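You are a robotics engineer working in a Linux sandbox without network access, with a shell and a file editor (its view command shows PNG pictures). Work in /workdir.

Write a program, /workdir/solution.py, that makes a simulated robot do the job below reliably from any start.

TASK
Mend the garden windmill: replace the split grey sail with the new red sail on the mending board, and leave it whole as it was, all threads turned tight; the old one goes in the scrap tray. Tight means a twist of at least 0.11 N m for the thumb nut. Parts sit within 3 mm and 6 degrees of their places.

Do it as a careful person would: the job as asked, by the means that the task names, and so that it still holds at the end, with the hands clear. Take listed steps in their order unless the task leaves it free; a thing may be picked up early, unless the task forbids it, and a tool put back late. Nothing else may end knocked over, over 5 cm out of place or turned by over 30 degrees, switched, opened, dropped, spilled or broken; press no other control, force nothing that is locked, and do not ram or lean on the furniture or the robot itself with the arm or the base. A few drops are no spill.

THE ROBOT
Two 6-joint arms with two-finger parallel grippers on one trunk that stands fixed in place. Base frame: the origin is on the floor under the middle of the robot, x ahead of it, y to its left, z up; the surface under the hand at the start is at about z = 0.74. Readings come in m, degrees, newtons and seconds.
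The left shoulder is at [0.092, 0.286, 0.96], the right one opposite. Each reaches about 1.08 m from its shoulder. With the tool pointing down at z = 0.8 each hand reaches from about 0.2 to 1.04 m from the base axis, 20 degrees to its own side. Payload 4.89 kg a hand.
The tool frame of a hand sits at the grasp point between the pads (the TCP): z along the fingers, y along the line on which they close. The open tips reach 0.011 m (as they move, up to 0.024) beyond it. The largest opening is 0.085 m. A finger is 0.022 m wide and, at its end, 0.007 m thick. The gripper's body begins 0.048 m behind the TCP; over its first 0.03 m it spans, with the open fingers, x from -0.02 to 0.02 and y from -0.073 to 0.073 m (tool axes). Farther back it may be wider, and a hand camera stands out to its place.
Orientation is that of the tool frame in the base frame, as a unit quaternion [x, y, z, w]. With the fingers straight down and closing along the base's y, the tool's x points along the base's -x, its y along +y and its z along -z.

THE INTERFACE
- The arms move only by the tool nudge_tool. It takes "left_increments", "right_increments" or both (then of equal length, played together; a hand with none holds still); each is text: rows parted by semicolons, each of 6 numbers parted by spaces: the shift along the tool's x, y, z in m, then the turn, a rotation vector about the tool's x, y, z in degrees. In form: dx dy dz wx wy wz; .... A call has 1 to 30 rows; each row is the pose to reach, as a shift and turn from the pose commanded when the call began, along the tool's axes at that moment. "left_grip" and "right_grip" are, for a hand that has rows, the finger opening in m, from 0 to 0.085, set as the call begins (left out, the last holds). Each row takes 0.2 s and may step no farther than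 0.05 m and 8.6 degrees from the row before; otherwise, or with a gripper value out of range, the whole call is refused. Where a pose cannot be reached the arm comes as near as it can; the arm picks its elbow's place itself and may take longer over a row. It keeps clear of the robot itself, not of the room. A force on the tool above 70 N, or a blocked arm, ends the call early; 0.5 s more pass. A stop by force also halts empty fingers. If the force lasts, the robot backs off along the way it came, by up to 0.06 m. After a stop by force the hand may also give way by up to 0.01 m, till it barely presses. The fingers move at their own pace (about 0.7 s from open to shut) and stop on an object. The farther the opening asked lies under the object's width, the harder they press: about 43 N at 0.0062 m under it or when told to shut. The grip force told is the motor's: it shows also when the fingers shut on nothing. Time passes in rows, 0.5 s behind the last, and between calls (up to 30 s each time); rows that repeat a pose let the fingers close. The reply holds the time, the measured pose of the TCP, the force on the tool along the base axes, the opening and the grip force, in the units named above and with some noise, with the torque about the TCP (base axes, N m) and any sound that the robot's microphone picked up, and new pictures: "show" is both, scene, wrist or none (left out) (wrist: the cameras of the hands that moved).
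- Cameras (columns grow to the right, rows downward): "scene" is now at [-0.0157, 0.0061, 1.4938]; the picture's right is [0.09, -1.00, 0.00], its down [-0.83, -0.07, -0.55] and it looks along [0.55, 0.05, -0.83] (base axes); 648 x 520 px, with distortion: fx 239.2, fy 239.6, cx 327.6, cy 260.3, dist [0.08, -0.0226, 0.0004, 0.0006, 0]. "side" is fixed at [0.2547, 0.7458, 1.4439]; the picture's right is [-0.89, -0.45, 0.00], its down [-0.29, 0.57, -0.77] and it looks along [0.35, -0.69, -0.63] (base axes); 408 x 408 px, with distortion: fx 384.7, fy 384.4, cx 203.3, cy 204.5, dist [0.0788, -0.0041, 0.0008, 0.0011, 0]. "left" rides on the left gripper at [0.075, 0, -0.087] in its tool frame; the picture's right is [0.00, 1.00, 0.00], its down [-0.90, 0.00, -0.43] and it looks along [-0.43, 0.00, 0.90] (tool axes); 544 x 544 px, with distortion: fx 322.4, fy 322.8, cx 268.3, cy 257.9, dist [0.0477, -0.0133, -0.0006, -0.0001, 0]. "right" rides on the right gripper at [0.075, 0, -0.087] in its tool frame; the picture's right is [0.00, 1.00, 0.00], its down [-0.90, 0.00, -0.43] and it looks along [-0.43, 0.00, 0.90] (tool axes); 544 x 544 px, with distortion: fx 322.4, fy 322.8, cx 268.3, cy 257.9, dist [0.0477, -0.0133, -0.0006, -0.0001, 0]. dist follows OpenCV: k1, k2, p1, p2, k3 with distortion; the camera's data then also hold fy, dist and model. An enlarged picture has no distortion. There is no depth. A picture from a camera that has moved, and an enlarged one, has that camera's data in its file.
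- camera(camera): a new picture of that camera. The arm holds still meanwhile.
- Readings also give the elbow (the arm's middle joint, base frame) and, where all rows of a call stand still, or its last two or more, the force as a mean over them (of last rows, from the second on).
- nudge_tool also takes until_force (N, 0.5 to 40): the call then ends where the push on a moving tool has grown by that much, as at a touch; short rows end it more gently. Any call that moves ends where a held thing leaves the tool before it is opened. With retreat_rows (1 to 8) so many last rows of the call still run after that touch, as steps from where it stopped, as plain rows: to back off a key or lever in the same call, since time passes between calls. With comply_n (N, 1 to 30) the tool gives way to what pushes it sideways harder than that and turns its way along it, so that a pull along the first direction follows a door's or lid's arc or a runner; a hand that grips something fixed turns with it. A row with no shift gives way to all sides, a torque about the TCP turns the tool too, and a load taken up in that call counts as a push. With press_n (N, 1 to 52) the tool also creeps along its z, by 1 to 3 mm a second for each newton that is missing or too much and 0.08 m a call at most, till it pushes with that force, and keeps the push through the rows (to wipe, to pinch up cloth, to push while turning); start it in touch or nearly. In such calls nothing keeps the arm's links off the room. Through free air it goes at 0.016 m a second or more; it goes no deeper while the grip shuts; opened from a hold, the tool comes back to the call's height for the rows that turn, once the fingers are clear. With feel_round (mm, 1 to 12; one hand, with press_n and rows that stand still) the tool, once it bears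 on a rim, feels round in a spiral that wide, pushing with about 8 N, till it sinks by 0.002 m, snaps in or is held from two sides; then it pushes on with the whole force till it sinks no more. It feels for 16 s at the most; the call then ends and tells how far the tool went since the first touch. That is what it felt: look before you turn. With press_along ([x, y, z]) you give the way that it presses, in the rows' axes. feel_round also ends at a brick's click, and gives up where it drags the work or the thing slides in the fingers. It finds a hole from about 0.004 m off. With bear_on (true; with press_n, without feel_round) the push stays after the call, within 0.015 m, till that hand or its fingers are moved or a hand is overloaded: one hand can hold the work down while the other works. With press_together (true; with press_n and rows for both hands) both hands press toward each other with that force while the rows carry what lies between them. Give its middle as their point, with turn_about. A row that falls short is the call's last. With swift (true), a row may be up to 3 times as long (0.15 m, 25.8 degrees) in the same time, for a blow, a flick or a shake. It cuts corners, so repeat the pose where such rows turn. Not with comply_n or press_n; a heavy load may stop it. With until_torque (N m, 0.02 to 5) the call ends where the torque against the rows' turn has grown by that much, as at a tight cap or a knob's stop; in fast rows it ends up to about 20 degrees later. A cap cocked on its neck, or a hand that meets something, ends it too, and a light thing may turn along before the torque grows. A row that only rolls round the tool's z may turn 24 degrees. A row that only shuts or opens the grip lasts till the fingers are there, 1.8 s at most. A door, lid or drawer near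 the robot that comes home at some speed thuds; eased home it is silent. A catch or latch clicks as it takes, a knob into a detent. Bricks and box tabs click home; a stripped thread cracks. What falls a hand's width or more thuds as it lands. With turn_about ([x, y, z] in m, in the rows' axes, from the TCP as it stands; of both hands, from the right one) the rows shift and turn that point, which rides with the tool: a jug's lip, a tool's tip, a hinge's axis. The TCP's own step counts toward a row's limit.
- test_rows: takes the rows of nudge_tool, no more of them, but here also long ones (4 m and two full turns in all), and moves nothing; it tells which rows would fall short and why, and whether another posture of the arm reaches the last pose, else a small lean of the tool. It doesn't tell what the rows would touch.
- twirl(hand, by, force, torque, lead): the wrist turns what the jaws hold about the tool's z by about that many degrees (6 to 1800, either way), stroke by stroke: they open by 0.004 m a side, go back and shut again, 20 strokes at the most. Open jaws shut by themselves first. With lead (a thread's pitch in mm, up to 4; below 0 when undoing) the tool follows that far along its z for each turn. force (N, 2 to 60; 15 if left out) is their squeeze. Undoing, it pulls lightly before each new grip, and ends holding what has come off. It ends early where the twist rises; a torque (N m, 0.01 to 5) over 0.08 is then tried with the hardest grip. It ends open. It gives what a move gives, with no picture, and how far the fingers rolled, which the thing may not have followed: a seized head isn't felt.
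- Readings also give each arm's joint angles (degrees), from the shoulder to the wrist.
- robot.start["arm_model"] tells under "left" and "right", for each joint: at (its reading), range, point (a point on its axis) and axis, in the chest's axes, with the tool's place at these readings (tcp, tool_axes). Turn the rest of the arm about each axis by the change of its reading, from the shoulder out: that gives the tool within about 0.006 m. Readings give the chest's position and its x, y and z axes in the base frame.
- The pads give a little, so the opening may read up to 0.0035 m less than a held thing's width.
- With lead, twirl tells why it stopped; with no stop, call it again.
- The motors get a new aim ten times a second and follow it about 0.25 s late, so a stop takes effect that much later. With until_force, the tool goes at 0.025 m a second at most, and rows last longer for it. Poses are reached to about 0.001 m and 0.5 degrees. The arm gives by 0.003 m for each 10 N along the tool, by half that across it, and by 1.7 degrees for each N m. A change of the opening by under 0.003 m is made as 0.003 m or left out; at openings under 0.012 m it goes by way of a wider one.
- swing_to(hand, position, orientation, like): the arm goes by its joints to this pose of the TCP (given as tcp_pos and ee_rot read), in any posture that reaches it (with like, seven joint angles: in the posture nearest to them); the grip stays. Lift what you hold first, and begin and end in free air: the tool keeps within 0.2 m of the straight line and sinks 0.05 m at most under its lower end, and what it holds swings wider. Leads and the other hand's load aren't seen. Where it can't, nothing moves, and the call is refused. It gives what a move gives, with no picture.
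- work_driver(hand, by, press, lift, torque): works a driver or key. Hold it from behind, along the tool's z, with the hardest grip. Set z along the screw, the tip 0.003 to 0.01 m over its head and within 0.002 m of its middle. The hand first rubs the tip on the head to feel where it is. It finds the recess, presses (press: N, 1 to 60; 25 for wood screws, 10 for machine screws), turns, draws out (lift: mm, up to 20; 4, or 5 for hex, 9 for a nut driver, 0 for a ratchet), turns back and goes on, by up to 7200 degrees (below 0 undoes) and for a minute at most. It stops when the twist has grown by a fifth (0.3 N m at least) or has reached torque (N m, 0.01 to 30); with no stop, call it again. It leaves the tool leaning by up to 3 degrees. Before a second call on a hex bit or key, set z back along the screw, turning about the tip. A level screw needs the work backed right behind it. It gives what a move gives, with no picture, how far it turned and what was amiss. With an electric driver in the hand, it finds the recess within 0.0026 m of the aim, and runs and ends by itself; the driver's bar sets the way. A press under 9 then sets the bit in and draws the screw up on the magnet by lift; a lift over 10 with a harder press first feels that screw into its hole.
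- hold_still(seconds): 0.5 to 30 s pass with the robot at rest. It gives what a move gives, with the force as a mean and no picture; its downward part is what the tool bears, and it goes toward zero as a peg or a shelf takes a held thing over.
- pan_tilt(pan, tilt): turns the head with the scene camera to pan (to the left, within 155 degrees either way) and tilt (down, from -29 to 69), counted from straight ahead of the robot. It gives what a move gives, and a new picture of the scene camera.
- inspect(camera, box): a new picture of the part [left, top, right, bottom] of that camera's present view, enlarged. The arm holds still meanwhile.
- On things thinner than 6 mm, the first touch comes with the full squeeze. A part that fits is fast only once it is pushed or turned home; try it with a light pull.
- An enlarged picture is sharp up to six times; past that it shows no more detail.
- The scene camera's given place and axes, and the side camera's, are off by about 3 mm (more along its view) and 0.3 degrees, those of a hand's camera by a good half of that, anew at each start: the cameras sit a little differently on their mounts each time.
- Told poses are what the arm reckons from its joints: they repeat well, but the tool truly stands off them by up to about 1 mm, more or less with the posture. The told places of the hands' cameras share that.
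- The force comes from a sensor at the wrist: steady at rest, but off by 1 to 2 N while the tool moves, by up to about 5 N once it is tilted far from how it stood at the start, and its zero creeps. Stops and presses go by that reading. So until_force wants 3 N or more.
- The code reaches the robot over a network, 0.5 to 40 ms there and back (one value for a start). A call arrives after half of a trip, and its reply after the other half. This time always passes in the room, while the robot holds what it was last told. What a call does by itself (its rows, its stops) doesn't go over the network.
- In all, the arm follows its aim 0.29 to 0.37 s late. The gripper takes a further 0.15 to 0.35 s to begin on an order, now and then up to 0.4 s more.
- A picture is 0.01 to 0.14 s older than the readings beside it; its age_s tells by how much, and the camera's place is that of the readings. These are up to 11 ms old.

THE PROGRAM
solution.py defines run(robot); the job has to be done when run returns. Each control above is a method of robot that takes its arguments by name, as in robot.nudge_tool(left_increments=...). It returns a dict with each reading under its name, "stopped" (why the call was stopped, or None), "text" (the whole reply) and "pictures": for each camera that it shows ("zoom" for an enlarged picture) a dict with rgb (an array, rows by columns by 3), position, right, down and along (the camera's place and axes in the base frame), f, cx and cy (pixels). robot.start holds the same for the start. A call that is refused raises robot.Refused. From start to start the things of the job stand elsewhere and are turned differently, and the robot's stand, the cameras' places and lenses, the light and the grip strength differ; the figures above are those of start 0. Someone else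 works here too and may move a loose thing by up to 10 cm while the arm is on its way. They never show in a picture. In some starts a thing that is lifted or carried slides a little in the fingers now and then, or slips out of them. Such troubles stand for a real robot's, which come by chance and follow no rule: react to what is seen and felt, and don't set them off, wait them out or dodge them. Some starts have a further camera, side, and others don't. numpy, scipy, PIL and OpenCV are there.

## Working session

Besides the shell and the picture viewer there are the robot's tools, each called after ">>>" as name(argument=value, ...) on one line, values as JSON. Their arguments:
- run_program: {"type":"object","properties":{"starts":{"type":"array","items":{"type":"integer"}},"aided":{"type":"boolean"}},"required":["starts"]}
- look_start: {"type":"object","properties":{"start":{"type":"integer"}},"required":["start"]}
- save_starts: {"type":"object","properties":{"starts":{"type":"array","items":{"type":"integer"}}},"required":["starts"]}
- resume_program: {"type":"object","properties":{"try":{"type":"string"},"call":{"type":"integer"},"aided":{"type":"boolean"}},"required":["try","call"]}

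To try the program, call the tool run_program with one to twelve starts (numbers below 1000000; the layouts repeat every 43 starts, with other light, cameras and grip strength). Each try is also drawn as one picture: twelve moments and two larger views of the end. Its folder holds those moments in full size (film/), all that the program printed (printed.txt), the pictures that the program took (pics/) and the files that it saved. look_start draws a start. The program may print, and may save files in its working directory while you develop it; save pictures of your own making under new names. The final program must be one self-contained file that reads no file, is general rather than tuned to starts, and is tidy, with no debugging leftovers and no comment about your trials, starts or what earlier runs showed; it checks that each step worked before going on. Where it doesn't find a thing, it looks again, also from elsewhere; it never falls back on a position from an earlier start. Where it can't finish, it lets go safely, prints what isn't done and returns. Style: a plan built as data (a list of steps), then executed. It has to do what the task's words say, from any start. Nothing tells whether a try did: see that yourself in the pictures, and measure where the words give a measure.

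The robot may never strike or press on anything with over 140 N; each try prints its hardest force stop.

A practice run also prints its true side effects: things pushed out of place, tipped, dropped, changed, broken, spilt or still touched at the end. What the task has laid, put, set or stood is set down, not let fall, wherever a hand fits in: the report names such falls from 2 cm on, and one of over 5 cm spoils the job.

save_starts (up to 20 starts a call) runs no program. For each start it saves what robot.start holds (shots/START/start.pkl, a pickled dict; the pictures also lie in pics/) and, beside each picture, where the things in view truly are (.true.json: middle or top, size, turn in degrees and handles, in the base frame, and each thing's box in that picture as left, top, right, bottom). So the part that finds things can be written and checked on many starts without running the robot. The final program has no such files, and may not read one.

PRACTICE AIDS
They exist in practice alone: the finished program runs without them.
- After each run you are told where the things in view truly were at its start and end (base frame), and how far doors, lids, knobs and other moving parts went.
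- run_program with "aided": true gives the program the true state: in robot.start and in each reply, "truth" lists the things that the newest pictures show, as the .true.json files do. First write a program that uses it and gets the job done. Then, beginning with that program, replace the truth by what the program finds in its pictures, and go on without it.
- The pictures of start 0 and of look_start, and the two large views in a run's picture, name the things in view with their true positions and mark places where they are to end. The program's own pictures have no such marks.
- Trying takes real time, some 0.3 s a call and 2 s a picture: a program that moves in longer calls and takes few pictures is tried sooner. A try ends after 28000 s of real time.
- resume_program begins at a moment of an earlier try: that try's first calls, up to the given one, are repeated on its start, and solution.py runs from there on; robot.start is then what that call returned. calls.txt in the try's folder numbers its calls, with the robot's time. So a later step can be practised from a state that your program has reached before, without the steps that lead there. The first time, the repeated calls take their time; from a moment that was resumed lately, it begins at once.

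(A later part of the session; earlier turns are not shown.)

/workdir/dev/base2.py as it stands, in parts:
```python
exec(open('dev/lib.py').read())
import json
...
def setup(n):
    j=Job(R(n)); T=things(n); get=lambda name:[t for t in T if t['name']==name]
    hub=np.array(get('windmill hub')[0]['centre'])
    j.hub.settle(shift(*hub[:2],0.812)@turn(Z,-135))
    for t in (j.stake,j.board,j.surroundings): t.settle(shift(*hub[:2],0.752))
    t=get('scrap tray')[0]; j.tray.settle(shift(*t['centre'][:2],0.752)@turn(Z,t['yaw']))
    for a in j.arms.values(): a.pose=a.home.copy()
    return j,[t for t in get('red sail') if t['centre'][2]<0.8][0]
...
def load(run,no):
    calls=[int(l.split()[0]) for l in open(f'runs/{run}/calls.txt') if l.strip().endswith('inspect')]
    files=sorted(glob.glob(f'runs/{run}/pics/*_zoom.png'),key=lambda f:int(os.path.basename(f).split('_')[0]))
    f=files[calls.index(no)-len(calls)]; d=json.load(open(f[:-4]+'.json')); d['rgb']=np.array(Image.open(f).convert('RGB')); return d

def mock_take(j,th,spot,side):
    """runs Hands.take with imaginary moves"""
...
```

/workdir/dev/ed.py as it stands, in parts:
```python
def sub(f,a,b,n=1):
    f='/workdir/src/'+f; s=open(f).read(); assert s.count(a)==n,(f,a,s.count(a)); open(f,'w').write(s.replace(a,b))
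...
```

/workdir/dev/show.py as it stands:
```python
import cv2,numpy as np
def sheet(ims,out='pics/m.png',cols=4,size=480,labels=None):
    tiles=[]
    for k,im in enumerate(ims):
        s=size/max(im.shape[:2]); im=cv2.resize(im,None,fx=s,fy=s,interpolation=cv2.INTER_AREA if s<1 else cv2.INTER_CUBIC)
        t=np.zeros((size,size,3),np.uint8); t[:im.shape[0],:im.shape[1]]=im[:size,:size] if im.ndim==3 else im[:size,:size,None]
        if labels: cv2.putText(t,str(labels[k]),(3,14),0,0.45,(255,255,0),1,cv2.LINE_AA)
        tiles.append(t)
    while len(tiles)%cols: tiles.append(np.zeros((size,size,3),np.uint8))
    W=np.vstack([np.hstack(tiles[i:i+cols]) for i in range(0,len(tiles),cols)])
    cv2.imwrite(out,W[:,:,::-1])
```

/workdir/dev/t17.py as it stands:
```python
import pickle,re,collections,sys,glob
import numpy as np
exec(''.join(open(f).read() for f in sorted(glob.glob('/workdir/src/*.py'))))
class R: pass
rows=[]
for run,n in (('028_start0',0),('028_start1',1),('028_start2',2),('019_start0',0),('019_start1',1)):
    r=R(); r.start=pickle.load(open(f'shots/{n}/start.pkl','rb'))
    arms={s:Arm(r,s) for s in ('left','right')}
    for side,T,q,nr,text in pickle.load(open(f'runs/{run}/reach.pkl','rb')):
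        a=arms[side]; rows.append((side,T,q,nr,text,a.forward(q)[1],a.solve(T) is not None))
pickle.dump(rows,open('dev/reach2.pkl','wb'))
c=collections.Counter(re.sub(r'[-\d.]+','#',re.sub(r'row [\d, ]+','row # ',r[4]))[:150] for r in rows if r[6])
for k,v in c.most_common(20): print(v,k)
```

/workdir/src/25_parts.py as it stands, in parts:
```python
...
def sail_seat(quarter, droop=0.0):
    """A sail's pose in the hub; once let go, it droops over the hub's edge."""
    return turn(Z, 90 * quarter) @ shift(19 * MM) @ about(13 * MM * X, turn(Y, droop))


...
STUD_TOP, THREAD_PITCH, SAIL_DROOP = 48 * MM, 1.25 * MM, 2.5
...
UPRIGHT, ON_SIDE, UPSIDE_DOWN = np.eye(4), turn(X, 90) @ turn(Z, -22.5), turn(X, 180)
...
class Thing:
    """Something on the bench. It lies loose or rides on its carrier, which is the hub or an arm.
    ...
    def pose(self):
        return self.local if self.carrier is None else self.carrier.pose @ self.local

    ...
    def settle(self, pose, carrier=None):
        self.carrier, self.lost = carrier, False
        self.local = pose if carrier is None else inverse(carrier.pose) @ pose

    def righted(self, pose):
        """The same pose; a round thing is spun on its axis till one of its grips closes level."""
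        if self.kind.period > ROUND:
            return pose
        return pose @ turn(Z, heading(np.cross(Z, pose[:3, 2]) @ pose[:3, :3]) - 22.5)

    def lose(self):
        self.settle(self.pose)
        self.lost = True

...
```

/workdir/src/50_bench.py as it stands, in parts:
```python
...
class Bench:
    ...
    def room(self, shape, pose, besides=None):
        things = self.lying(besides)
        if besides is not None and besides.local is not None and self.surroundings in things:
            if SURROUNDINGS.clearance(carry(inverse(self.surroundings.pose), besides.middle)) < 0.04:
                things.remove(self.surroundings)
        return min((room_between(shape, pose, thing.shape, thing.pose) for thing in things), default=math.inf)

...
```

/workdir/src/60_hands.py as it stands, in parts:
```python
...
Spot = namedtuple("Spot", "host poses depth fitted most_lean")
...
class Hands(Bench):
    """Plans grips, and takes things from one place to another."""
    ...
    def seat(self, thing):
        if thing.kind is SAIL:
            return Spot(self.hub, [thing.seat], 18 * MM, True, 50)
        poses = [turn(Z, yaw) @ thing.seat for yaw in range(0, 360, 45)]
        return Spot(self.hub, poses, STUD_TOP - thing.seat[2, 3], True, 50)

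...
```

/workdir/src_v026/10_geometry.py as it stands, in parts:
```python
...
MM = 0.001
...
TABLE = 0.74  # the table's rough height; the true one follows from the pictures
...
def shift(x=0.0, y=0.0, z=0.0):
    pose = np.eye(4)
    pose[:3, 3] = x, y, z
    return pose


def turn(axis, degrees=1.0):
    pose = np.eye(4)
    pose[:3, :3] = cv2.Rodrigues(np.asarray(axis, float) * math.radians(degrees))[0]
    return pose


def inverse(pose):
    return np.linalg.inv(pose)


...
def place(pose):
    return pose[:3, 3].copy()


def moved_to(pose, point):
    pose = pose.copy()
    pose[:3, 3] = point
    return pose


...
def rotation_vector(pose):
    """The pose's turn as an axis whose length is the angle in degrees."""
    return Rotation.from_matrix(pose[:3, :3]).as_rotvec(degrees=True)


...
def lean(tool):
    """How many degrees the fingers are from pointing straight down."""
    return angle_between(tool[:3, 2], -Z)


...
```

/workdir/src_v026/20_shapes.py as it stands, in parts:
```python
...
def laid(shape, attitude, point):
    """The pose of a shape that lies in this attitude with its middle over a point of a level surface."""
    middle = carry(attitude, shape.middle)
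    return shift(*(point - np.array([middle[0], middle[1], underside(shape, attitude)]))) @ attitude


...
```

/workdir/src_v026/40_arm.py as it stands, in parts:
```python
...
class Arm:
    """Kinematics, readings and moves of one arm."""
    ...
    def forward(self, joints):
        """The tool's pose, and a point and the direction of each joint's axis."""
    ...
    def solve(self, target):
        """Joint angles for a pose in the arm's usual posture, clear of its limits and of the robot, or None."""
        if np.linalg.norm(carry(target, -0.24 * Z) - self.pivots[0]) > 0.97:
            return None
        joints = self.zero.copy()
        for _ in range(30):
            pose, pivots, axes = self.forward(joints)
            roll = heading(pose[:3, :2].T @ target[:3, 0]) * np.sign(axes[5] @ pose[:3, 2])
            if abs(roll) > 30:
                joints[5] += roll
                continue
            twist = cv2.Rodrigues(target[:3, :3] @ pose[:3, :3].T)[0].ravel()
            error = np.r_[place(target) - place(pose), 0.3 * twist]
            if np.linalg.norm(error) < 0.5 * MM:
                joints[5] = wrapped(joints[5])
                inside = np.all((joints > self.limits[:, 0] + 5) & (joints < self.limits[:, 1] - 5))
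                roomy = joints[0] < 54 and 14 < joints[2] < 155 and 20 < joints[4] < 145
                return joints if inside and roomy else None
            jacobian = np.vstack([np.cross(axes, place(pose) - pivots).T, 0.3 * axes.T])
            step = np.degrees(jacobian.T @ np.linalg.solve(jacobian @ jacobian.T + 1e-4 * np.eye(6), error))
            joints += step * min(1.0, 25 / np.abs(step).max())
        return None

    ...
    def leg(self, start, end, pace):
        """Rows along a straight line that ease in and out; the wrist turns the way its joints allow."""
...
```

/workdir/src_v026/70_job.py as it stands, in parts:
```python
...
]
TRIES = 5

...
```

```bash
cd /workdir && cat > dev/t18.py <<'E'
import pickle,re,collections,sys,glob
import numpy as np
np.set_printoptions(precision=3,suppress=True,linewidth=200)
exec(''.join(open(f).read() for f in sorted(glob.glob('/workdir/src/*.py'))))
rows=[r for r in pickle.load(open('dev/reach2.pkl','rb')) if r[6]]
for r in rows:
    if "body" in r[4]: print(r[0],place(r[1]),'lean %.0f'%lean(r[1]),r[2].round(),r[3],r[4][22:150],'\n   ',r[5][3:].ravel(), np.linalg.norm(r[5][3:,:2],axis=1))
print()
c=collections.Counter()
k=0
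for r in rows:
    if "at its end" in r[4]:
        c[re.search(r'joint (\d)',r[4]).group(1)]+=1
        k+=1
        if k<25: print(r[0],place(r[1]),'lean %.0f'%lean(r[1]),r[2].round(),r[3],r[4][22:250])
print(c)
class R: pass
r=R(); r.start=pickle.load(open('shots/42/start.pkl','rb')); a=Arm(r,'left')
for q in ([26.8, 57.5, 135.0, 250.6, 112.7, -165.7],[29.2, 55.2, 138.9, 251.8, 114.7, -164.4]):
    T,p,_=a.forward(np.array(q)); print(place(T),p[3:].ravel(),np.linalg.norm(p[3:,:2],axis=1))
E
python3 dev/t18.py
```

```text
left [0.294 0.357 0.968] lean 25 [-62. -76. 147.  70.  65.  15.] 15 hort: row 11, 12, 13, 14, 15 (row 11: the arm would meet the robot's body; short by 0.007 m and 2.0 degrees; no clear posture re 
    [0.047 0.381 1.189 0.158 0.32  1.189 0.242 0.387 1.097] [0.384 0.357 0.456]
left [ 0.281 -0.044  0.777] lean 53 [ 36.  51. 144. 243.  62. 115.] 19 hort: row 19 (row 19: the arm would meet the robot's body; short by 0.014 m and 0.0 degrees; no clear posture reaches the last p 
    [0.239 0.283 0.848 0.165 0.18  0.848 0.245 0.064 0.862] [0.371 0.244 0.254]
left [0.375 0.13  0.81 ] lean 61 [  47.   50.  144.  241.  134. -166.] 17 hort: row 14, 15, 16, 17 (row 14: the arm would meet the robot's body; short by 0.007 m and 72.0 degrees; no clear posture reach 
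    [0.212 0.244 0.854 0.119 0.158 0.854 0.252 0.117 0.879] [0.324 0.198 0.278]
left [0.46  0.206 0.771] lean 59 [  30.   57.  140.  247.  127. -144.] 27 hort: row 27 (row 27: the arm would meet the robot's body; short by 0.025 m and 0.0 degrees; no clear posture reaches the last p 
    [0.266 0.294 0.819 0.204 0.184 0.819 0.342 0.174 0.844] [0.397 0.274 0.384]
right [ 0.287 -0.34   0.948] lean 49 [-108.  -76.  149.   24.   76.   94.] 17 short: row 13, 14, 15, 16, 17 (row 13: the arm would meet the robot's body; short by 0.006 m and 112.0 degrees; no clear posture 
    [ 0.078 -0.385  1.18   0.199 -0.425  1.18   0.223 -0.427  1.041] [0.393 0.469 0.482]
left [0.286 0.032 0.795] lean 50 [ 51.  47. 149. 244. 105.  47.] 15 hort: row 15 (row 15: the arm would meet the robot's body; short by 0.011 m and 0.0 degrees; no clear posture reaches the last p 
    [0.182 0.258 0.875 0.084 0.178 0.875 0.192 0.087 0.886] [0.316 0.197 0.211]

right [0.491 0.061 0.84 ] lean 53 [  52.   46.   78.   98.  137. -168.] 18 short: row 13, 14, 15, 16, 17, 18 (row 13: joint 6 at its end (1 is at the shoulder); short by 0.005 m and 38.0 degrees; another posture of the arm reaches the last pose)
left [0.295 0.272 0.811] lean 34 [  26.    8.  139.  123.  115. -170.] 30 hort: row 25, 26, 27, 28, 29, 30 (row 25: joint 6 at its end (1 is at the shoulder); short by 0.002 m and 22.0 degrees; another posture of the arm reaches the last pose)
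left [0.36  0.301 0.92 ] lean 56 [  33.    2.  138.  121.  144. -142.] 28 hort: row 25, 26, 27, 28 (row 25: joint 6 at its end (1 is at the shoulder); short by 0.002 m and 28.0 degrees; another posture of the arm reaches the last pose)
right [ 0.556 -0.192  0.916] lean 55 [  31.   26.  105.  117.  144. -145.] 28 short: row 25, 26, 27, 28 (row 25: joint 6 at its end (1 is at the shoulder); short by 0.002 m and 27.0 degrees; another posture of the arm reaches the last pose)
left [ 0.309 -0.068  0.784] lean 26 [  54.   36.   96.  108.  102. -163.] 17 hort: row 13, 14, 15, 16, 17 (row 13: joint 6 at its end (1 is at the shoulder); short by 0.008 m and 43.0 degrees; another posture of the arm reaches the last pose)
left [0.317 0.183 0.918] lean 37 [  42.    2.  125.  107.  122. -151.] 29 hort: row 24, 25, 26, 27, 28, 29 (row 24: joint 6 at its end (1 is at the shoulder); short by 0.004 m and 37.0 degrees; another posture of the arm reaches the last pose)
right [0.289 0.085 0.962] lean 34 [  43.    4.  129.  162.   72. -167.] 17 short: row 13, 14, 15, 16, 17 (row 13: joint 6 at its end (1 is at the shoulder); short by 0.005 m and 29.0 degrees; another posture of the arm reaches the last pose)
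left [0.421 0.345 0.813] lean 61 [  22.   27.  128.  121.  145. -156.] 29 hort: row 24, 25, 26, 27, 28, 29 (row 24: joint 6 at its end (1 is at the shoulder); short by 0.003 m and 26.0 degrees; another posture of the arm reaches the last pose)
right [ 0.344 -0.129  0.957] lean 16 [  35.   -2.  120.  110.  104. -150.] 28 short: row 25, 26, 27, 28 (row 25: joint 6 at its end (1 is at the shoulder); short by 0.003 m and 35.0 degrees; another posture of the arm reaches the last pose)
left [ 0.413 -0.092  0.85 ] lean 29 [  47.   42.   74.   88.  100. -135.] 28 hort: row 25, 26, 27, 28 (row 25: joint 6 at its end (1 is at the shoulder); short by 0.004 m and 52.0 degrees; another posture of the arm reaches the last pose)
left [ 0.283 -0.022  0.92 ] lean 18 [  53.    5.  127.  146.  100. -158.] 17 hort: row 13, 14, 15, 16, 17 (row 13: joint 6 at its end (1 is at the shoulder); short by 0.006 m and 38.0 degrees; another posture of the arm reaches the last pose)
right [0.377 0.081 0.915] lean 25 [  52.   30.   85.   96.  107. -152.] 30 short: row 24, 25, 26, 27, 28, 29, 30 (row 24: joint 6 at its end (1 is at the shoulder); short by 0.004 m and 48.0 degrees; another posture of the arm reaches the last pose)
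left [ 0.352 -0.04   0.8  ] lean 24 [  54.   28.  119.  154.  113. -131.] 28 hort: row 25, 26, 27, 28 (row 25: joint 6 at its end (1 is at the shoulder); short by 0.003 m and 49.0 degrees; another posture of the arm reaches the last pose)
left [0.348 0.014 0.956] lean 45 [  22.   -2.  144.  175.   56. -166.] 30 hort: row 25, 26, 27, 28, 29, 30 (row 25: joint 6 at its end (1 is at the shoulder); short by 0.002 m and 21.0 degrees; another posture of the arm reaches the last pose)
right [ 0.524 -0.205  0.912] lean 41 [  24.   14.  132.  176.  120. -168.] 29 short: row 26, 27, 28, 29 (row 26: joint 6 at its end (1 is at the shoulder); short by 0.002 m and 14.0 degrees; another posture of the arm reaches the last pose)
left [0.326 0.022 0.965] lean 48 [  40.    1.  148.  197.   90. -166.] 17 hort: row 13, 14, 15, 16, 17 (row 13: joint 6 at its end (1 is at the shoulder); short by 0.005 m and 27.0 degrees; another posture of the arm reaches the last pose)
right [0.301 0.053 0.908] lean 41 [  30.    9.  132.  152.   50. -168.] 30 short: row 25, 26, 27, 28, 29, 30 (row 25: joint 6 at its end (1 is at the shoulder); short by 0.003 m and 22.0 degrees; another posture of the arm reaches the last pose)
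left [ 0.291 -0.049  0.796] lean 39 [  51.   40.   88.   88.   94. -139.] 29 hort: row 25, 26, 27, 28, 29 (row 25: joint 6 at its end (1 is at the shoulder); short by 0.005 m and 55.0 degrees; another posture of the arm reaches the last pose)
left [ 0.474 -0.283  0.838] lean 24 [  52.   46.   80.  149.   95. -139.] 29 hort: row 25, 26, 27, 28, 29 (row 25: joint 6 at its end (1 is at the shoulder); short by 0.005 m and 48.0 degrees; another posture of the arm reaches the last pose)
left [ 0.287 -0.3    0.929] lean 41 [  50.   36.   83.  121.   49. -143.] 29 hort: row 25, 26, 27, 28, 29 (row 25: joint 6 at its end (1 is at the shoulder); short by 0.005 m and 41.0 degrees; another posture of the arm reaches the last pose)
right [0.439 0.008 0.87 ] lean 51 [  52.   32.  121.  181.  135. -146.] 30 short: row 26, 27, 28, 29, 30 (row 26: joint 6 at its end (1 is at the shoulder); short by 0.004 m and 34.0 degrees; another posture of the arm reaches the last pose)
right [0.282 0.024 0.92 ] lean 11 [  52.   11.  111.  116.   99. -155.] 30 short: row 24, 25, 26, 27, 28, 29, 30 (row 24: joint 6 at its end (1 is at the shoulder); short by 0.004 m and 44.0 degrees; another posture of the arm reaches the last pose)
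left [ 0.355 -0.219  0.887] lean 19 [  50.   40.   71.   97.   77. -157.] 30 hort: row 24, 25, 26, 27, 28, 29, 30 (row 24: joint 6 at its end (1 is at the shoulder); short by 0.005 m and 46.0 degrees; another posture of the arm reaches the last pose)
left [0.498 0.02  0.843] lean 49 [  27.   35.  133.  218.   85. -153.] 28 hort: row 25, 26, 27, 28 (row 25: joint 6 at its end (1 is at the shoulder); short by 0.002 m and 29.0 degrees; another posture of the arm reaches the last pose)
Counter({'6': 149, '3': 4})
[0.502 0.151 0.772] [0.301 0.29  0.805 0.244 0.177 0.805 0.378 0.152 0.842] [0.418 0.301 0.408]
[0.474 0.151 0.789] [0.278 0.29  0.822 0.216 0.179 0.822 0.35  0.152 0.858] [0.402 0.281 0.382]
```

```bash
cd /workdir && cat > dev/t19.py <<'E'
import pickle,re,collections,sys,glob
import numpy as np
from PIL import Image, ImageDraw
np.set_printoptions(precision=3,suppress=True,linewidth=200)
exec(''.join(open(f).read() for f in sorted(glob.glob('/workdir/src/*.py'))))
rows=[r for r in pickle.load(open('dev/reach2.pkl','rb')) if r[6]]
class R: pass
r=R(); r.start=pickle.load(open('shots/0/start.pkl','rb')); arms={s:Arm(r,s) for s in ('left','right')}
c=collections.Counter()
for r in rows[:1500]:
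    a=arms[r[0]]; a.aim=a.home
    T=r[1]; up=moved_to(T,(T[0,3],T[1,3],max(T[2,3],0.93)))
    try: legs=a.leg(a.home,up,0.06)
    except Trouble: continue
    v=np.array([rotation_vector(inverse(a.home)@x) for x in legs])
    flip=np.linalg.norm(np.diff(v,axis=0),axis=1).max()>100
    c[(bool(flip),'joint 6' in r[4])]+=1
    if 'joint 3' in r[4] or ('joint 6' in r[4] and not flip): print(r[0],place(r[1]),'lean %.0f'%lean(r[1]),r[2].round(),r[3],r[4][22:150])
print(c)
good=[r for r in rows if r[4].startswith('every')]
low=sorted(good,key=lambda r:np.linalg.norm(r[5][4,:2]))
for r in [r for r in low if r[5][4,2]<0.9][:30]: print(r[0],r[2].round(),r[5][3:].ravel(),np.linalg.norm(r[5][3:,:2],axis=1))
print()
for r in low[:15]: print(r[0],r[2].round(),r[5][3:].ravel(),np.linalg.norm(r[5][3:,:2],axis=1))
print()
for r in sorted(good,key=lambda r:-r[2][3])[:25]: print(r[0],r[2].round(),r[5][3:].ravel(),np.linalg.norm(r[5][3:,:2],axis=1))
E
python3 dev/t19.py
```

```text
Counter({(False, False): 1385, (True, True): 112, (True, False): 2})
left [ 51.  45. 133. 229.  90. 116.] [ 0.251  0.171  0.868  0.153  0.091  0.868  0.241 -0.018  0.883] [0.304 0.178 0.241]
left [ 53.  43. 123. 186. 144. -57.] [ 0.284  0.11   0.887  0.183  0.034  0.887  0.315 -0.009  0.864] [0.305 0.186 0.315]
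left [ 45.  40. 134. 224.  80. -35.] [ 0.281  0.192  0.896  0.192  0.102  0.896  0.278 -0.009  0.911] [0.34  0.217 0.278]
right [ 43.  44. 140. 226. 137. -75.] [ 0.254 -0.233  0.874  0.168 -0.139  0.874  0.306 -0.112  0.89 ] [0.344 0.218 0.326]
right [ 45.  43. 132. 220. 100. -46.] [ 0.285 -0.187  0.88   0.195 -0.097  0.88   0.308 -0.011  0.88 ] [0.341 0.218 0.308]
left [ 47.  44. 126. 200. 131. -14.] [0.305 0.147 0.883 0.212 0.06  0.883 0.345 0.014 0.87 ] [0.339 0.221 0.345]
right [  42.   43.  134.  214.  129. -113.] [ 0.283 -0.206  0.877  0.197 -0.113  0.877  0.333 -0.073  0.875] [0.35  0.227 0.341]
left [ 51.  54. 110. 221.  66. 152.] [ 0.333  0.065  0.829  0.234 -0.014  0.829  0.283 -0.143  0.86 ] [0.34  0.234 0.317]
left [ 53.  49. 110. 215.  88. 105.] [ 0.335  0.046  0.877  0.234 -0.031  0.877  0.314 -0.144  0.907] [0.338 0.236 0.345]
right [ 51.  54. 110. 219. 113. -60.] [ 0.338 -0.066  0.829  0.24   0.014  0.829  0.354  0.092  0.858] [0.345 0.24  0.366]
left [ 35.  49. 151. 247. 105.   3.] [0.206 0.307 0.871 0.132 0.204 0.871 0.26  0.145 0.877] [0.37  0.243 0.298]
right [ 50.  54. 111. 224.  89.  -5.] [ 0.342 -0.074  0.828  0.245  0.008  0.828  0.333  0.114  0.861] [0.35  0.245 0.352]
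left [ 37.  39. 137. 217. 119.  28.] [0.291 0.237 0.899 0.214 0.135 0.899 0.349 0.094 0.899] [0.375 0.253 0.362]
left [ 37.  39. 135. 215. 109. 160.] [0.303 0.226 0.899 0.226 0.125 0.899 0.355 0.068 0.894] [0.378 0.258 0.362]
left [ 36.  41. 136. 222. 109.  73.] [0.297 0.236 0.888 0.222 0.134 0.888 0.352 0.078 0.892] [0.38  0.259 0.36 ]
left [ 38.  48. 131. 233.  90. -93.] [0.313 0.215 0.855 0.235 0.114 0.855 0.345 0.029 0.88 ] [0.379 0.261 0.346]
right [ 53.  53. 103. 196. 136.  31.] [ 0.357 -0.019  0.854  0.256  0.058  0.854  0.386  0.111  0.865] [0.357 0.262 0.402]
left [ 46.  52. 114. 221.  76.  41.] [ 0.357  0.108  0.843  0.266  0.019  0.843  0.344 -0.096  0.871] [0.372 0.267 0.357]
left [ 41.  44. 123. 220. 124. 160.] [0.344 0.159 0.883 0.26  0.064 0.883 0.392 0.022 0.913] [0.379 0.268 0.393]
left [  49.   54.  105.  215.   98. -126.] [ 0.372  0.053  0.844  0.277 -0.031  0.844  0.378 -0.126  0.87 ] [0.376 0.279 0.398]
right [  28.   47.  144.  238.  109. -122.] [ 0.264 -0.303  0.867  0.204 -0.191  0.867  0.341 -0.155  0.876] [0.402 0.28  0.374]
left [  27.   43.  144.  215.  145. -109.] [0.271 0.305 0.883 0.214 0.192 0.883 0.353 0.212 0.88 ] [0.408 0.287 0.412]
right [ 52.  54.  97. 201. 105. 151.] [0.382 0.007 0.865 0.281 0.084 0.865 0.386 0.178 0.88 ] [0.382 0.293 0.425]
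right [ 30.  46. 135. 228. 102.  -5.] [ 0.318 -0.264  0.866  0.254 -0.154  0.866  0.385 -0.102  0.873] [0.413 0.297 0.399]
right [ 29.  43. 137. 233. 125.  43.] [ 0.311 -0.274  0.88   0.25  -0.163  0.88   0.388 -0.152  0.91 ] [0.415 0.299 0.417]
left [  51.   56.   96.  207.  110. -109.] [ 0.391 -0.005  0.857  0.292 -0.084  0.857  0.403 -0.167  0.887] [0.391 0.304 0.436]
left [ 46.  50. 105. 213.  79. 137.] [ 0.395  0.057  0.882  0.303 -0.031  0.882  0.382 -0.143  0.915] [0.399 0.304 0.408]
left [ 49.  60.  97. 214. 116. 125.] [ 0.395  0.021  0.815  0.299 -0.062  0.815  0.417 -0.131  0.85 ] [0.395 0.305 0.437]
right [ 24.  45. 141. 238.  89. 131.] [ 0.291 -0.308  0.872  0.238 -0.192  0.872  0.365 -0.132  0.89 ] [0.423 0.306 0.388]
right [ 28.  40. 135. 202.  39. -14.] [ 0.33  -0.27   0.897  0.271 -0.157  0.897  0.338 -0.033  0.888] [0.426 0.313 0.34 ]

left [ 53.  36. 138. 213. 117. -17.] [0.229 0.186 0.914 0.128 0.109 0.914 0.245 0.029 0.907] [0.295 0.168 0.246]
right [ 54.  24. 129. 210. 108.  98.] [ 0.262 -0.135  0.998  0.16  -0.059  0.998  0.264  0.031  1.029] [0.295 0.17  0.266]
left [ 52.  14. 130. 141. 123. -75.] [0.259 0.152 1.053 0.158 0.074 1.053 0.26  0.033 0.964] [0.3   0.175 0.262]
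right [ 54.  34. 127. 217. 117. -74.] [ 0.273 -0.119  0.945  0.17  -0.044  0.945  0.284  0.033  0.979] [0.298 0.176 0.286]
left [ 51.  45. 133. 229.  90. 116.] [ 0.251  0.171  0.868  0.153  0.091  0.868  0.241 -0.018  0.883] [0.304 0.178 0.241]
right [  52.   26.  144.  205.  124. -101.] [ 0.21  -0.219  0.955  0.111 -0.14   0.955  0.235 -0.074  0.943] [0.304 0.179 0.246]
right [ 51.  30. 142. 232. 110.  71.] [ 0.224 -0.21   0.938  0.126 -0.129  0.938  0.236 -0.05   0.977] [0.307 0.18  0.241]
right [ 54.  12. 119. 158.  96. -22.] [ 0.281 -0.105  1.118  0.178 -0.03   1.118  0.266  0.073  1.076] [0.3   0.181 0.275]
right [ 50.  28. 137. 181. 128. -47.] [ 0.246 -0.187  0.955  0.148 -0.106  0.955  0.271 -0.055  0.906] [0.309 0.182 0.277]
left [ 50.   7. 131. 158. 137.  -8.] [0.254 0.175 1.089 0.156 0.094 1.089 0.288 0.051 1.06 ] [0.308 0.182 0.292]
left [ 53.  43. 123. 186. 144. -57.] [ 0.284  0.11   0.887  0.183  0.034  0.887  0.315 -0.009  0.864] [0.305 0.186 0.315]
left [ 49.  -1. 130. 118. 135. 120.] [0.249 0.19  1.137 0.153 0.107 1.137 0.26  0.089 1.047] [0.313 0.186 0.275]
left [ 53.  16. 150. 173. 134. -70.] [0.182 0.245 0.987 0.08  0.169 0.987 0.2   0.125 0.927] [0.305 0.187 0.236]
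right [ 51.  11. 127. 169.  82. -68.] [ 0.273 -0.15   1.082  0.175 -0.069  1.082  0.251  0.045  1.048] [0.312 0.188 0.255]
left [ 52.  25. 124. 176. 108.  70.] [ 0.287  0.114  1.007  0.187  0.036  1.007  0.292 -0.049  0.966] [0.309 0.19  0.296]

left [  10.   47.  151.  254.   79. -111.] [0.243 0.381 0.879 0.221 0.256 0.879 0.353 0.213 0.907] [0.452 0.338 0.412]
left [  2.  41. 149. 252.  93. -13.] [0.269 0.405 0.893 0.264 0.278 0.893 0.399 0.278 0.934] [0.486 0.383 0.487]
right [ 10.  53. 145. 251. 105.  59.] [ 0.273 -0.377  0.843  0.251 -0.251  0.843  0.391 -0.253  0.864] [0.465 0.355 0.466]
right [  8.  48. 143. 250.  79. 114.] [ 0.296 -0.381  0.861  0.279 -0.255  0.861  0.412 -0.219  0.895] [0.483 0.378 0.466]
left [ 21.  49. 143. 249. 116.  -9.] [0.283 0.328 0.857 0.238 0.209 0.857 0.375 0.205 0.893] [0.433 0.317 0.427]
left [  5.  45. 146. 248. 103. -10.] [0.283 0.392 0.877 0.271 0.265 0.877 0.409 0.274 0.907] [0.483 0.379 0.493]
left [ 35.  49. 151. 247. 105.   3.] [0.206 0.307 0.871 0.132 0.204 0.871 0.26  0.145 0.877] [0.37  0.243 0.298]
left [  -0.   42.  147.  246.   94. -127.] [0.283 0.414 0.891 0.284 0.287 0.891 0.421 0.295 0.921] [0.501 0.403 0.514]
right [ -18.   51.  143.  245.   70. -166.] [ 0.288 -0.487  0.845  0.327 -0.366  0.845  0.467 -0.375  0.864] [0.565 0.49  0.599]
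left [  -1.   53.  143.  245.  132. -150.] [0.293 0.416 0.837 0.295 0.289 0.837 0.415 0.359 0.864] [0.509 0.413 0.549]
right [  2.  35. 150. 245.  90. -60.] [ 0.27  -0.406  0.919  0.266 -0.279  0.919  0.402 -0.275  0.956] [0.488 0.385 0.487]
right [  0.  36. 148. 244.  97. -52.] [ 0.281 -0.413  0.913  0.281 -0.286  0.913  0.417 -0.299  0.949] [0.5   0.401 0.513]
left [  5.  39. 155. 244.  83. 133.] [0.234 0.396 0.908 0.222 0.27  0.908 0.36  0.244 0.92 ] [0.46  0.349 0.435]
right [ 25.  30. 152. 242.  75.   8.] [ 0.238 -0.331  0.935  0.185 -0.215  0.935  0.296 -0.136  0.974] [0.408 0.284 0.326]
left [  -1.   48.  150.  241.   55. -116.] [0.254 0.415 0.873 0.255 0.288 0.873 0.385 0.232 0.88 ] [0.486 0.384 0.449]
left [ 15.  50. 131. 241. 109. -74.] [0.364 0.331 0.842 0.331 0.208 0.842 0.468 0.204 0.879] [0.492 0.391 0.51 ]
right [ 11.  46. 144. 240. 102. -81.] [ 0.291 -0.37   0.869  0.267 -0.245  0.869  0.408 -0.24   0.882] [0.47  0.362 0.473]
right [ 13.  42. 150. 239.  70. 109.] [ 0.253 -0.367  0.895  0.224 -0.244  0.895  0.35  -0.179  0.903] [0.446 0.331 0.393]
left [  -3.   37.  150.  239.   75. -149.] [0.271 0.422 0.911 0.277 0.296 0.911 0.416 0.275 0.931] [0.502 0.405 0.499]
right [ 24.  45. 141. 238.  89. 131.] [ 0.291 -0.308  0.872  0.238 -0.192  0.872  0.365 -0.132  0.89 ] [0.423 0.306 0.388]
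right [  28.   47.  144.  238.  109. -122.] [ 0.264 -0.303  0.867  0.204 -0.191  0.867  0.341 -0.155  0.876] [0.402 0.28  0.374]
right [  1.  41. 154. 238.  77. -77.] [ 0.239 -0.41   0.9    0.237 -0.283  0.9    0.377 -0.258  0.897] [0.475 0.37  0.456]
left [  2.  35. 153. 237.  90. -21.] [0.248 0.405 0.919 0.242 0.278 0.919 0.383 0.273 0.927] [0.475 0.369 0.471]
right [ 19.  47. 144. 236.  60.  19.] [ 0.277 -0.337  0.865  0.235 -0.217  0.865  0.344 -0.127  0.874] [0.436 0.32  0.366]
left [ 40.  35. 151. 234. 117. -36.] [0.212 0.286 0.92  0.131 0.188 0.92  0.262 0.137 0.935] [0.355 0.229 0.296]
```

```bash
cd /workdir && grep -n "def hand_shape" -A32 src/25_parts.py; grep -n "SURROUNDINGS" -B1 -A6 src/25_parts.py | head -40; cat dev/t_all2.py; sed -n 40,70p dev/base2.py; cat dev/lib.py; cat dev/ed.py
```

```text
11:def hand_shape(gap_mm, whole=True):
12-    """The gripper in its tool frame; without whole, only what its own camera sees of it."""
13-    h, t = gap_mm / 2, tip_reach(gap_mm * MM) / MM
14-    finger = [(h, t), (h + 7, t), (h + 13, t - 7), (h + 14, t - 38), (h, t - 38)]
15-    linkage = [(h + 1, t - 38), (h + 14, t - 36), (h + 32, t - 47), (58 + h / 4, -62), (58 + h / 4, -90), (7, -85)]
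16-    solids = [Solid([(x, side * y, z) for x in (-half, half) for y, z in outline])
17-              for half, outline in ((11, finger), (19, linkage)) for side in (1, -1)]
18-    solids.append(Solid(box((-20, 20), (-43, 43), (-90, -63))))
19-    if whole:
20-        solids += [Solid(box((-54, 40), (-40, 40), (-260, -82))), Solid(box((40, 98), (-20, 20), (-120, -80)))]
21-    return Shape(solids, spacing=5)
22-
23-
24-# A grip is the tool's pose in a thing's frame. Its play is how much wider than the thing the fingers open.
25-Grip = namedtuple("Grip", "pose width play cost")
26-WIDE, NARROW = 12 * MM, 6 * MM
27-
28-
29-def grips_across(point, closing, width, depths, cost=0.0):
30-    """Grips whose fingers close on a point from all round; sizes in mm.
31-
32-    The tips pass the point by one of the depths; the first is the best.
33-    """
34-    first = unit(np.cross(closing, X if abs(closing[0]) < 0.5 and abs(closing[2]) > 0.5 else Z))
35-    for across, angle, (rank, depth) in itertools.product((closing, -closing), range(0, 360, 15), enumerate(depths)):
36-        along = carry(turn(closing, angle), first)
37-        origin = np.array(point) * MM + (depth * MM - tip_reach(width * MM)) * along
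38-        pose = frame([np.cross(across, along), across, along], origin)
39-        yield Grip(pose, width * MM, WIDE, cost + 0.4 * rank)
40-        yield Grip(pose, width * MM, NARROW, cost + 0.4 * rank + 1.5)
41-
42-
43-def ring_grips(height, width, depths, step, thickness):
97-               Solid(box((-32, 32), (220, 250), (0, 20)))], spacing=12)    # and at its foot
98:SURROUNDINGS = Shape([Solid([(x, y, z) for x, z in ((175, 0), (240, 265), (500, 265), (500, 0)) for y in (-300, 400)])]
99-                     + [Solid(box((-200, 500), (410 * side, 900 * side), (0, 80))) for side in (1, -1)], spacing=40)
100-
101-SAIL_GRIPS = [*grips_across((30, 0, 6), Y, 18, (5, 2)), *grips_across((37, 0, 6), Y, 18, (5.5, 2)),  # the arm's sides
102-              *(grip for x in (22, 13, 4) for grip in grips_across((x, 0, 6), Y, 18, (4, 2), 1.2 - x / 36)),
103-              *grips_across((34, 0, 6), Z, 12, (5, 0), 0.6),                                         # its faces
104-              *grips_across((0, 0, -11), Y, 18, (6, 2)), *grips_across((0, 0, -3), Z, 30, (6, 2)),   # the peg
exec(open('dev/base2.py').read())
PS=pickle.load(open('dev/poses.pkl','rb'))
def fresh(n):
    j,red=setup(n)
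    for name,xy in (('nut',(90,170)),('bead',(-85,180)),('disc',(90,250))):
        th=j.parts[name]; th.settle(laid(th.shape,UPRIGHT,place(j.board.pose)+np.r_[xy,0]*MM))
    j.parts['old sail'].lose(); return j
for n in map(int,sys.argv[1:]):
    j=fresh(n); th=j.parts['new sail']; th.settle(PS[n]); print(n,Rotation.from_matrix(PS[n][:3,:3]).as_euler('ZYX',degrees=True).round().astype(int),mock_take(j,th,j.seat(th),'right').replace('  ',' '),flush=True)
        T=thing.pose@g.pose; out.append('%s %s lean %.0f'%(arm.side[0],desc(g).split(' z ')[0]+' w%.0f+%.0f'%(g.width*1e3,g.play*1e3),lean(T)))
        arm.pose=T; arm.load=thing; arm.width=g.width; thing.settle(thing.pose,arm)
    def lower(thing,sp):
        b=j.held_berth(thing,sp); arm=thing.carrier; arm.pose=shift(z=-.002)@sp.host.pose@b@inverse(thing.local); out.append('down %s lean %.0f'%(Rotation.from_matrix(b[:3,:3]).as_euler('ZYX',degrees=True).round(),lean(arm.pose)))
    def release(arm,host=None): th=arm.load; th.settle(th.pose); arm.load=None; arm.pose=arm.home.copy()
    def over(gv,tk,thing,a,b,pose): out.append('RELAY %s %s lean %.0f -> %s'%(gv.side[0],desc(a).split(' z ')[0]+' w%.0f'%(a.width*1e3),lean(thing.pose@a.pose),desc(b).split(' z ')[0]))
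    def locate(thing):
        P=thing.pose
        if thing.kind is SAIL and P[2,2]>0.9: P=laid(thing.shape,turn(Z,heading(P[:3,0]))@turn(Y,12)@turn(X,-32),np.r_[thing.middle[:2],0.752])
        thing.settle(P)
    class Done(Exception): pass
    def travel(arm,T,*a,**k): out.append('SHOVE %s lean %.0f from %s'%(arm.side[0],lean(T),(carry(inverse(j.board.pose),place(T))[:2]*1e3).round()))
    def feel(T,**k):
        mv=place(T)-place(j._tool); out.append('by %s'%(mv*1e3).round()); th.local=shift(*mv*0.9)@th.pose
    def reach(arm,T): j._tool=T
    def slide(arm,thing,T,push,top):
        out.append('%s %s lean %.0f by %s'%('DRAG' if top else 'PUSH',arm.side[0],lean(T),(push*1e3).round())); thing.lose(); th.local=shift(*push*0.9)@th.pose
    j.slide=slide
    j.travel,j.reach,j.recheck=travel,reach,lambda *a:None
    for a in j.arms.values(): a.feel=feel; a.set_gap=a.go=lambda *x,**k:None
    j.pick,j.lower,j.release,j.hand_over,j.locate=pick,lower,release,over,locate
    try: j.take(th,spot,side)
    except Trouble: out.append('FAIL')
    for a in j.arms.values(): a.load=None; a.pose=a.home.copy()
    return '; '.join(out)+' (%.0fs)'%(time.time()-t)

def restore(run,k=-1,title=None):
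    n=int(run.split('start')[1])%43; j=Job(R(n)); S=pickle.load(open(f'runs/{run}/states.pkl','rb'))
    st=[s for s in S if title is None or s['after']==title][k]
    for i,t in enumerate(j.things):
        c,l,t.lost=st[t.name+str(i)]; t.local=l; t.carrier=j.hub if c=='windmill' else j.arms.get(c)
import glob,pickle,sys,os,time
sys.path.insert(0,'/workdir/dev')
for f in sorted(glob.glob('/workdir/src/*.py')):
    exec(compile(open(f).read(),f,'exec'))
from show import sheet
np.set_printoptions(precision=2,suppress=True,linewidth=200)
def overlay(view,rgb,items,up=2):
    im=cv2.resize(rgb,None,fx=up,fy=up,interpolation=cv2.INTER_CUBIC).copy()
    for shape,pose in items:
        p,a,t,o=view.edges_of(shape,pose)
        for u,oo in zip(view.project(p)[0],o):
            cv2.circle(im,tuple(int(round(x*16)) for x in ((u+0.5)*up-0.5)),24,(0,255,255) if oo else (0,80,255),-1,cv2.LINE_AA,4)
    return im
def sub(f,a,b,n=1):
    f='/workdir/src/'+f; s=open(f).read(); assert s.count(a)==n,(f,a,s.count(a)); open(f,'w').write(s.replace(a,b))
def between(f,a,b,new):
    f='/workdir/src/'+f; s=open(f).read(); i=s.index(a); j=s.index(b,i) if b else len(s); open(f,'w').write(s[:i]+new+s[j:])
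```

```bash
cd /workdir && nproc && cp -r src src_v026b 2>/dev/null; cat > dev/t_all3.py <<'E'
exec(open('dev/base2.py').read())
PS=pickle.load(open('dev/poses.pkl','rb'))
def fresh(n):
    j,red=setup(n)
    for name,xy in (('nut',(90,170)),('bead',(-85,180)),('disc',(90,250))):
        th=j.parts[name]; th.settle(laid(th.shape,UPRIGHT,place(j.board.pose)+np.r_[xy,0]*MM))
    j.parts['old sail'].lose(); return j
def wr(a,T):
    q=a.solve(T)
    return 'none' if q is None else np.round(a.forward(q)[1][4],2)
for n in map(int,sys.argv[1:]):
    j=fresh(n); th=j.parts['new sail']; th.settle(PS[n]); W=[]
    st=Thing.settle
    def spy(s,pose,carrier=None):
        if isinstance(carrier,Arm): W.append(wr(carrier,carrier.pose))
        st(s,pose,carrier)
    Thing.settle=spy
    ho=Hands.relay
    def relay(s,gv,tk,thing,spot):
        p=ho(s,gv,tk,thing,spot)
        if p: W.append(wr(gv,thing.pose@p[0].pose))
        return p
    Hands.relay=relay
    out=mock_take(j,th,j.seat(th),'right').replace('  ',' ')
    Thing.settle=st; Hands.relay=ho
    print(n,out,*W,flush=True)
E
export OMP_NUM_THREADS=1; time (seq 0 42 | xargs -P 4 -n 4 python3 dev/t_all3.py | sort -n > /tmp/plans_before.txt); cut -c1-220 /tmp/plans_before.txt
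```

```text
2
0 r tip [31. 0. 1.] w18+12 lean 7 (2s) [ 0.28 -0.2   1.02]
1 r tip [30. 0. 1.] w18+12 lean 23 (1s) [ 0.34 -0.23  0.99]
2 r tip [31. 0. 1.] w18+12 lean 13 (1s) [ 0.44 -0.32  1.02]
3 r tip [30. 0. 1.] w18+12 lean 20 (2s) [ 0.48 -0.27  1.  ]
4 r tip [12. 0. 4.] w18+12 lean 49 (4s) [ 0.19 -0.19  0.87]
5 r tip [31. 0. 1.] w18+12 lean 27 (3s) [ 0.53 -0.2   1.04]
6 r tip [30. 0. 1.] w18+12 lean 17 (1s) [ 0.32 -0.15  0.99]
7 RELAY r tip [34. -0. 6.] w12 lean 33 -> tip [4. 0. 2.] (8s) [ 0.43 -0.22  1.03]
8 r tip [30. 0. 4.] w18+12 lean 8 (1s) [ 0.43 -0.03  1.02]
9 r tip [30. 0. 1.] w18+12 lean 28 (1s) [ 0.27 -0.14  0.98]
10 r tip [31. 0. 1.] w18+12 lean 28 (2s) [ 0.4  -0.3   0.97]
11 r tip [30. 0. 4.] w18+12 lean 10 (1s) [ 0.36 -0.29  1.03]
12 r tip [37. 0. 1.] w18+6 lean 20 (3s) [ 0.39 -0.22  1.05]
13 RELAY r tip [ 0. 6. -3.] w30 lean 1 -> tip [36. 0. 1.] (6s) [ 0.44 -0.27  1.02]
14 r tip [31. 0. 1.] w18+12 lean 27 (1s) [ 0.51 -0.3   1.05]
15 r tip [30. 0. 1.] w18+12 lean 7 (1s) [ 0.35 -0.06  1.01]
16 r tip [30. 0. 4.] w18+12 lean 0 (2s) [ 0.33 -0.1   1.05]
17 r tip [30. 0. 4.] w18+12 lean 0 (2s) [ 0.38 -0.09  1.05]
18 r tip [31. 0. 1.] w18+12 lean 31 (1s) [ 0.46 -0.33  1.03]
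19 r tip [30. 0. 1.] w18+12 lean 18 (1s) [ 0.5  -0.29  1.05]
20 r tip [31. 0. 1.] w18+12 lean 31 (1s) [ 0.31 -0.19  0.96]
21 r tip [4. 0. 4.] w18+12 lean 28 (3s) [ 0.4  -0.15  1.05]
22 r tip [30. 0. 1.] w18+12 lean 16 (1s) [ 0.47 -0.33  1.05]
23 r tip [30. 0. 1.] w18+12 lean 27 (4s) [ 0.6  -0.24  1.03]
24 r tip [31. 0. 1.] w18+12 lean 31 (1s) [ 0.59 -0.17  1.03]
25 r tip [30. 0. 4.] w18+12 lean 18 (1s) [ 0.29 -0.3   0.99]
26 r tip [30. 0. 1.] w18+12 lean 14 (1s) [ 0.44 -0.23  1.05]
27 r tip [30. 0. 4.] w18+12 lean 0 (1s) [ 0.52 -0.13  1.05]
28 r tip [31. 0. 1.] w18+12 lean 13 (1s) [ 0.41 -0.33  1.03]
29 r tip [30. 0. 4.] w18+12 lean 18 (1s) [ 0.39 -0.23  1.01]
30 r tip [31. 0. 1.] w18+12 lean 15 (1s) [ 0.55 -0.25  1.05]
31 r tip [31. 0. 1.] w18+12 lean 8 (1s) [ 0.52 -0.19  1.04]
32 r tip [31. 0. 1.] w18+12 lean 8 (1s) [ 0.43 -0.23  1.04]
33 r tip [4. 0. 4.] w18+12 lean 28 (2s) [ 0.52 -0.14  1.05]
34 r tip [30. 0. 4.] w18+12 lean 18 (1s) [ 0.4  -0.23  1.05]
35 r tip [31. 0. 1.] w18+12 lean 7 (1s) [ 0.42 -0.15  1.04]
36 r tip [4. 0. 4.] w18+12 lean 26 (3s) [ 0.42 -0.36  1.01]
37 RELAY r tip [84. 0. 6.] w5 lean 24 -> tip [30. 0. 1.] (4s) [ 0.56 -0.11  1.05]
38 r tip [30. 0. 4.] w18+12 lean 10 (0s) [ 0.3  -0.18  1.02]
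39 RELAY r tip [ 2. 0. -5.] w18 lean 18 -> tip [31. 0. 1.] (4s) [ 0.52 -0.14  1.05]
40 r tip [30. 0. 4.] w18+12 lean 0 (1s) [ 0.52 -0.24  1.05]
41 PUSH r lean 0 by [-35. -20.  0.]; r tip [31. 0. 1.] w18+12 lean 31 (11s) [ 0.41 -0.07  1.04]
42 RELAY r tip [ 1. 2. -3.] w30 lean 32 -> tip [30. 0. 1.] (3s) [ 0.55 -0.26  1.04]
real	0m33.348s
user	1m1.494s
sys	0m0.424s
```

```bash
cd /workdir && python3 - <<'E'
exec(open('dev/ed.py').read())
sub('40_arm.py','''                roomy = joints[0] < 54 and 14 < joints[2] < 155 and 20 < joints[4] < 145
                return joints if inside and roomy else None
''','''                roomy = joints[0] < 54 and joints[1] > -60 and 14 < joints[2] < 155 and 20 < joints[4] < 145
                floor = TABLE + 0.1 + 0.4 * max(0.0, 0.25 - pivots[4, 0])  # the wrist clears table and trunk
                return joints if inside and roomy and pivots[4, 2] > floor else None
''')
sub('70_job.py','TRIES = 5','TRIES = 6')
E
export OMP_NUM_THREADS=1; seq 0 42 | xargs -P 2 -n 4 python3 dev/t_all3.py | sort -n > /tmp/plans_after.txt; diff <(sed 's/([0-9]*s)//' /tmp/plans_before.txt) <(sed 's/([0-9]*s)//' /tmp/plans_after.txt); python3 dev/t17.py; cat dev/t_drop.py; cat dev/t16.py
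```

```text
2223 every row is in reach
85 left hand would fall short: row # (row # : joint # at its end (# is at the shoulder); short by # m and # degrees; another posture of the arm reaches t
66 right hand would fall short: row # (row # : joint # at its end (# is at the shoulder); short by # m and # degrees; another posture of the arm reaches 
exec(open('dev/base2.py').read())
PS=pickle.load(open('dev/poses.pkl','rb')); rng=np.random.default_rng(int(sys.argv[1]))
def fresh(n):
    j,red=setup(n)
    for name,xy in (('nut',(90,170)),('bead',(-85,180)),('disc',(90,250))):
        th=j.parts[name]; th.settle(laid(th.shape,UPRIGHT,place(j.board.pose)+np.r_[xy,0]*MM))
    j.parts['old sail'].lose(); return j
if sys.argv[1]=='0':
    j=fresh(41); th=j.parts['new sail']; th.settle(PS[41]); print(41,mock_take(j,th,j.seat(th),'right'))
for name,atts in (('bead',[ON_SIDE@turn(Z,s) for s in (0,15)]),('nut',[ON_SIDE,UPSIDE_DOWN]),('new sail',[turn(Y,-1)@turn(X,-90),turn(X,170),turn(X,90),turn(Y,12)@turn(X,-32)])):
  for att in atts:
    for k in range(int(sys.argv[2])):
        n=rng.integers(43); j=fresh(n); th=j.parts[name]; th.local=np.eye(4); th.lose()
        while True:
            xy=rng.uniform((-.14,-.3),(.14,.3)); yaw=rng.uniform(0,360); P=laid(th.shape,turn(Z,yaw)@att,place(j.board.pose)+np.r_[xy,0])
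            if j.room(th.shape,shift(z=.003)@P,th)>0.002 and np.linalg.norm(xy)>0.05 and (len(sys.argv)<4 or j.room(th.shape,shift(z=.015)@P,th)<0.012): break
        th.settle(th.righted(P))
        sp=j.seat(th) if name!='nut' else Spot(j.hub,[turn(Z, yaw) @ shift(z=STUD_TOP - 1 * MM) for yaw in range(0, 360, 45)],MM,True,10)
        print(name,Rotation.from_matrix(att[:3,:3]).as_euler('ZYX',degrees=True).round().astype(int),n,(xy*1e3).astype(int),int(yaw),mock_take(j,th,sp,'left' if name!='new sail' else 'right'),flush=True)
exec(open('dev/replay.py').read())
old=dict(TINTS); new=dict(TINTS)
new['yellow']=lambda a,b,g: np.maximum(ramp(b,0.42,0.6),ramp(b-2.5*np.abs(a),0.18,0.3)*ramp(g,5.2,5.35))
new['red']=lambda a,b,g: ramp(a-2*np.abs(b-0.1)+0.12*ramp(g,4.9,5.2),0.2,0.38)
name=sys.argv[1]; rows=[]
for run in sorted(os.path.basename(os.path.dirname(f)) for f in glob.glob('runs/01[78]*/log.txt')+glob.glob('runs/024*/log.txt')):
    for s in samples(run):
        if s['name']==name and np.linalg.norm(s['err'])<3:
            r=[]
            for T in (old,new):
                TINTS.update(T)
                try: v=view_of(s)
                except Exception: break
                p=fit(s['shape'],s['pose'],[v],1.5,FLAT); r.append(agreement(s['shape'],p,[v]))
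            if len(r)==2: rows.append((*r,run,s['no'],s['fn']))
A=np.array([r[:2] for r in rows]); print(name,len(rows),A.mean(0),np.percentile(A,[0,2,10],axis=0).T)
rows.sort(key=lambda r:r[1]-r[0])
for r in rows[:3]+rows[-3:]: print('  %.2f %.2f'%r[:2],r[2:])
```

```bash
cd /workdir && cat > dev/t_moved.py <<'E'
import sys,glob
SRC=sys.argv[1]
exec(open('dev/base2.py').read().replace("exec(open('dev/lib.py').read())","exec(open('dev/lib.py').read().replace('/workdir/src/','/workdir/'+SRC+'/'))"))
rng=np.random.default_rng(int(sys.argv[2]))
HOME={'nut':(90,170),'bead':(-85,180),'disc':(90,250)}
def fresh(n):
    j,red=setup(n)
    for name,xy in HOME.items():
        th=j.parts[name]; th.settle(laid(th.shape,UPRIGHT,place(j.board.pose)+np.r_[xy,0]*MM))
    j.parts['old sail'].lose(); j.parts['new sail'].settle(sail_seat(0,SAIL_DROOP) and None if False else j.hub.pose@sail_seat(0,SAIL_DROOP),j.hub); return j
for k in range(int(sys.argv[3])):
  for name in HOME:
        n=rng.integers(43); j=fresh(n); th=j.parts[name]; th.lose()
        if name!='disc': j.parts['disc'].settle(j.hub.pose@j.parts['disc'].seat,j.hub)
        if name=='nut': j.parts['bead'].settle(j.hub.pose@j.parts['bead'].seat,j.hub)
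        while True:
            a=rng.uniform(0,6.283); xy=np.array(HOME[name])*MM+rng.uniform(0.06,0.1)*np.array([np.cos(a),np.sin(a)]); yaw=rng.uniform(0,360)
            P=laid(th.shape,turn(Z,yaw),place(j.board.pose)+np.r_[xy,0])
            if j.room(th.shape,shift(z=.003)@P,th)>0.004 and xy[1]<HOME[name][1]*MM-0.02 and abs(xy[0])<0.135: break
        th.settle(th.righted(P))
        sp=j.seat(th) if name!='nut' else Spot(j.hub,[turn(Z, yaw) @ shift(z=STUD_TOP - 1 * MM) for yaw in range(0, 360, 45)],MM,True,10)
        print(name,n,(xy*1e3).astype(int),mock_take(j,th,sp,'left').replace('  ',' '),flush=True)
E
export OMP_NUM_THREADS=1; (timeout 560 python3 dev/t_moved.py src_v026b 1 20 > /tmp/mv_old.txt 2>&1 &  timeout 560 python3 dev/t_moved.py src 1 20 > /tmp/mv_new.txt 2>&1; wait); grep -c FAIL /tmp/mv_old.txt /tmp/mv_new.txt; wc -l /tmp/mv_*.txt; grep -E "PUSH|DRAG|down|FAIL|Error" /tmp/mv_new.txt | cut -c1-260;  diff <(sed 's/([0-9]*s)//' /tmp/mv_old.txt) <(sed 's/([0-9]*s)//' /tmp/mv_new.txt) | cut -c1-260
```

```text
/tmp/mv_old.txt:0
/tmp/mv_new.txt:0
0 /tmp/mv_new.txt
0 /tmp/mv_old.txt
0 total
```

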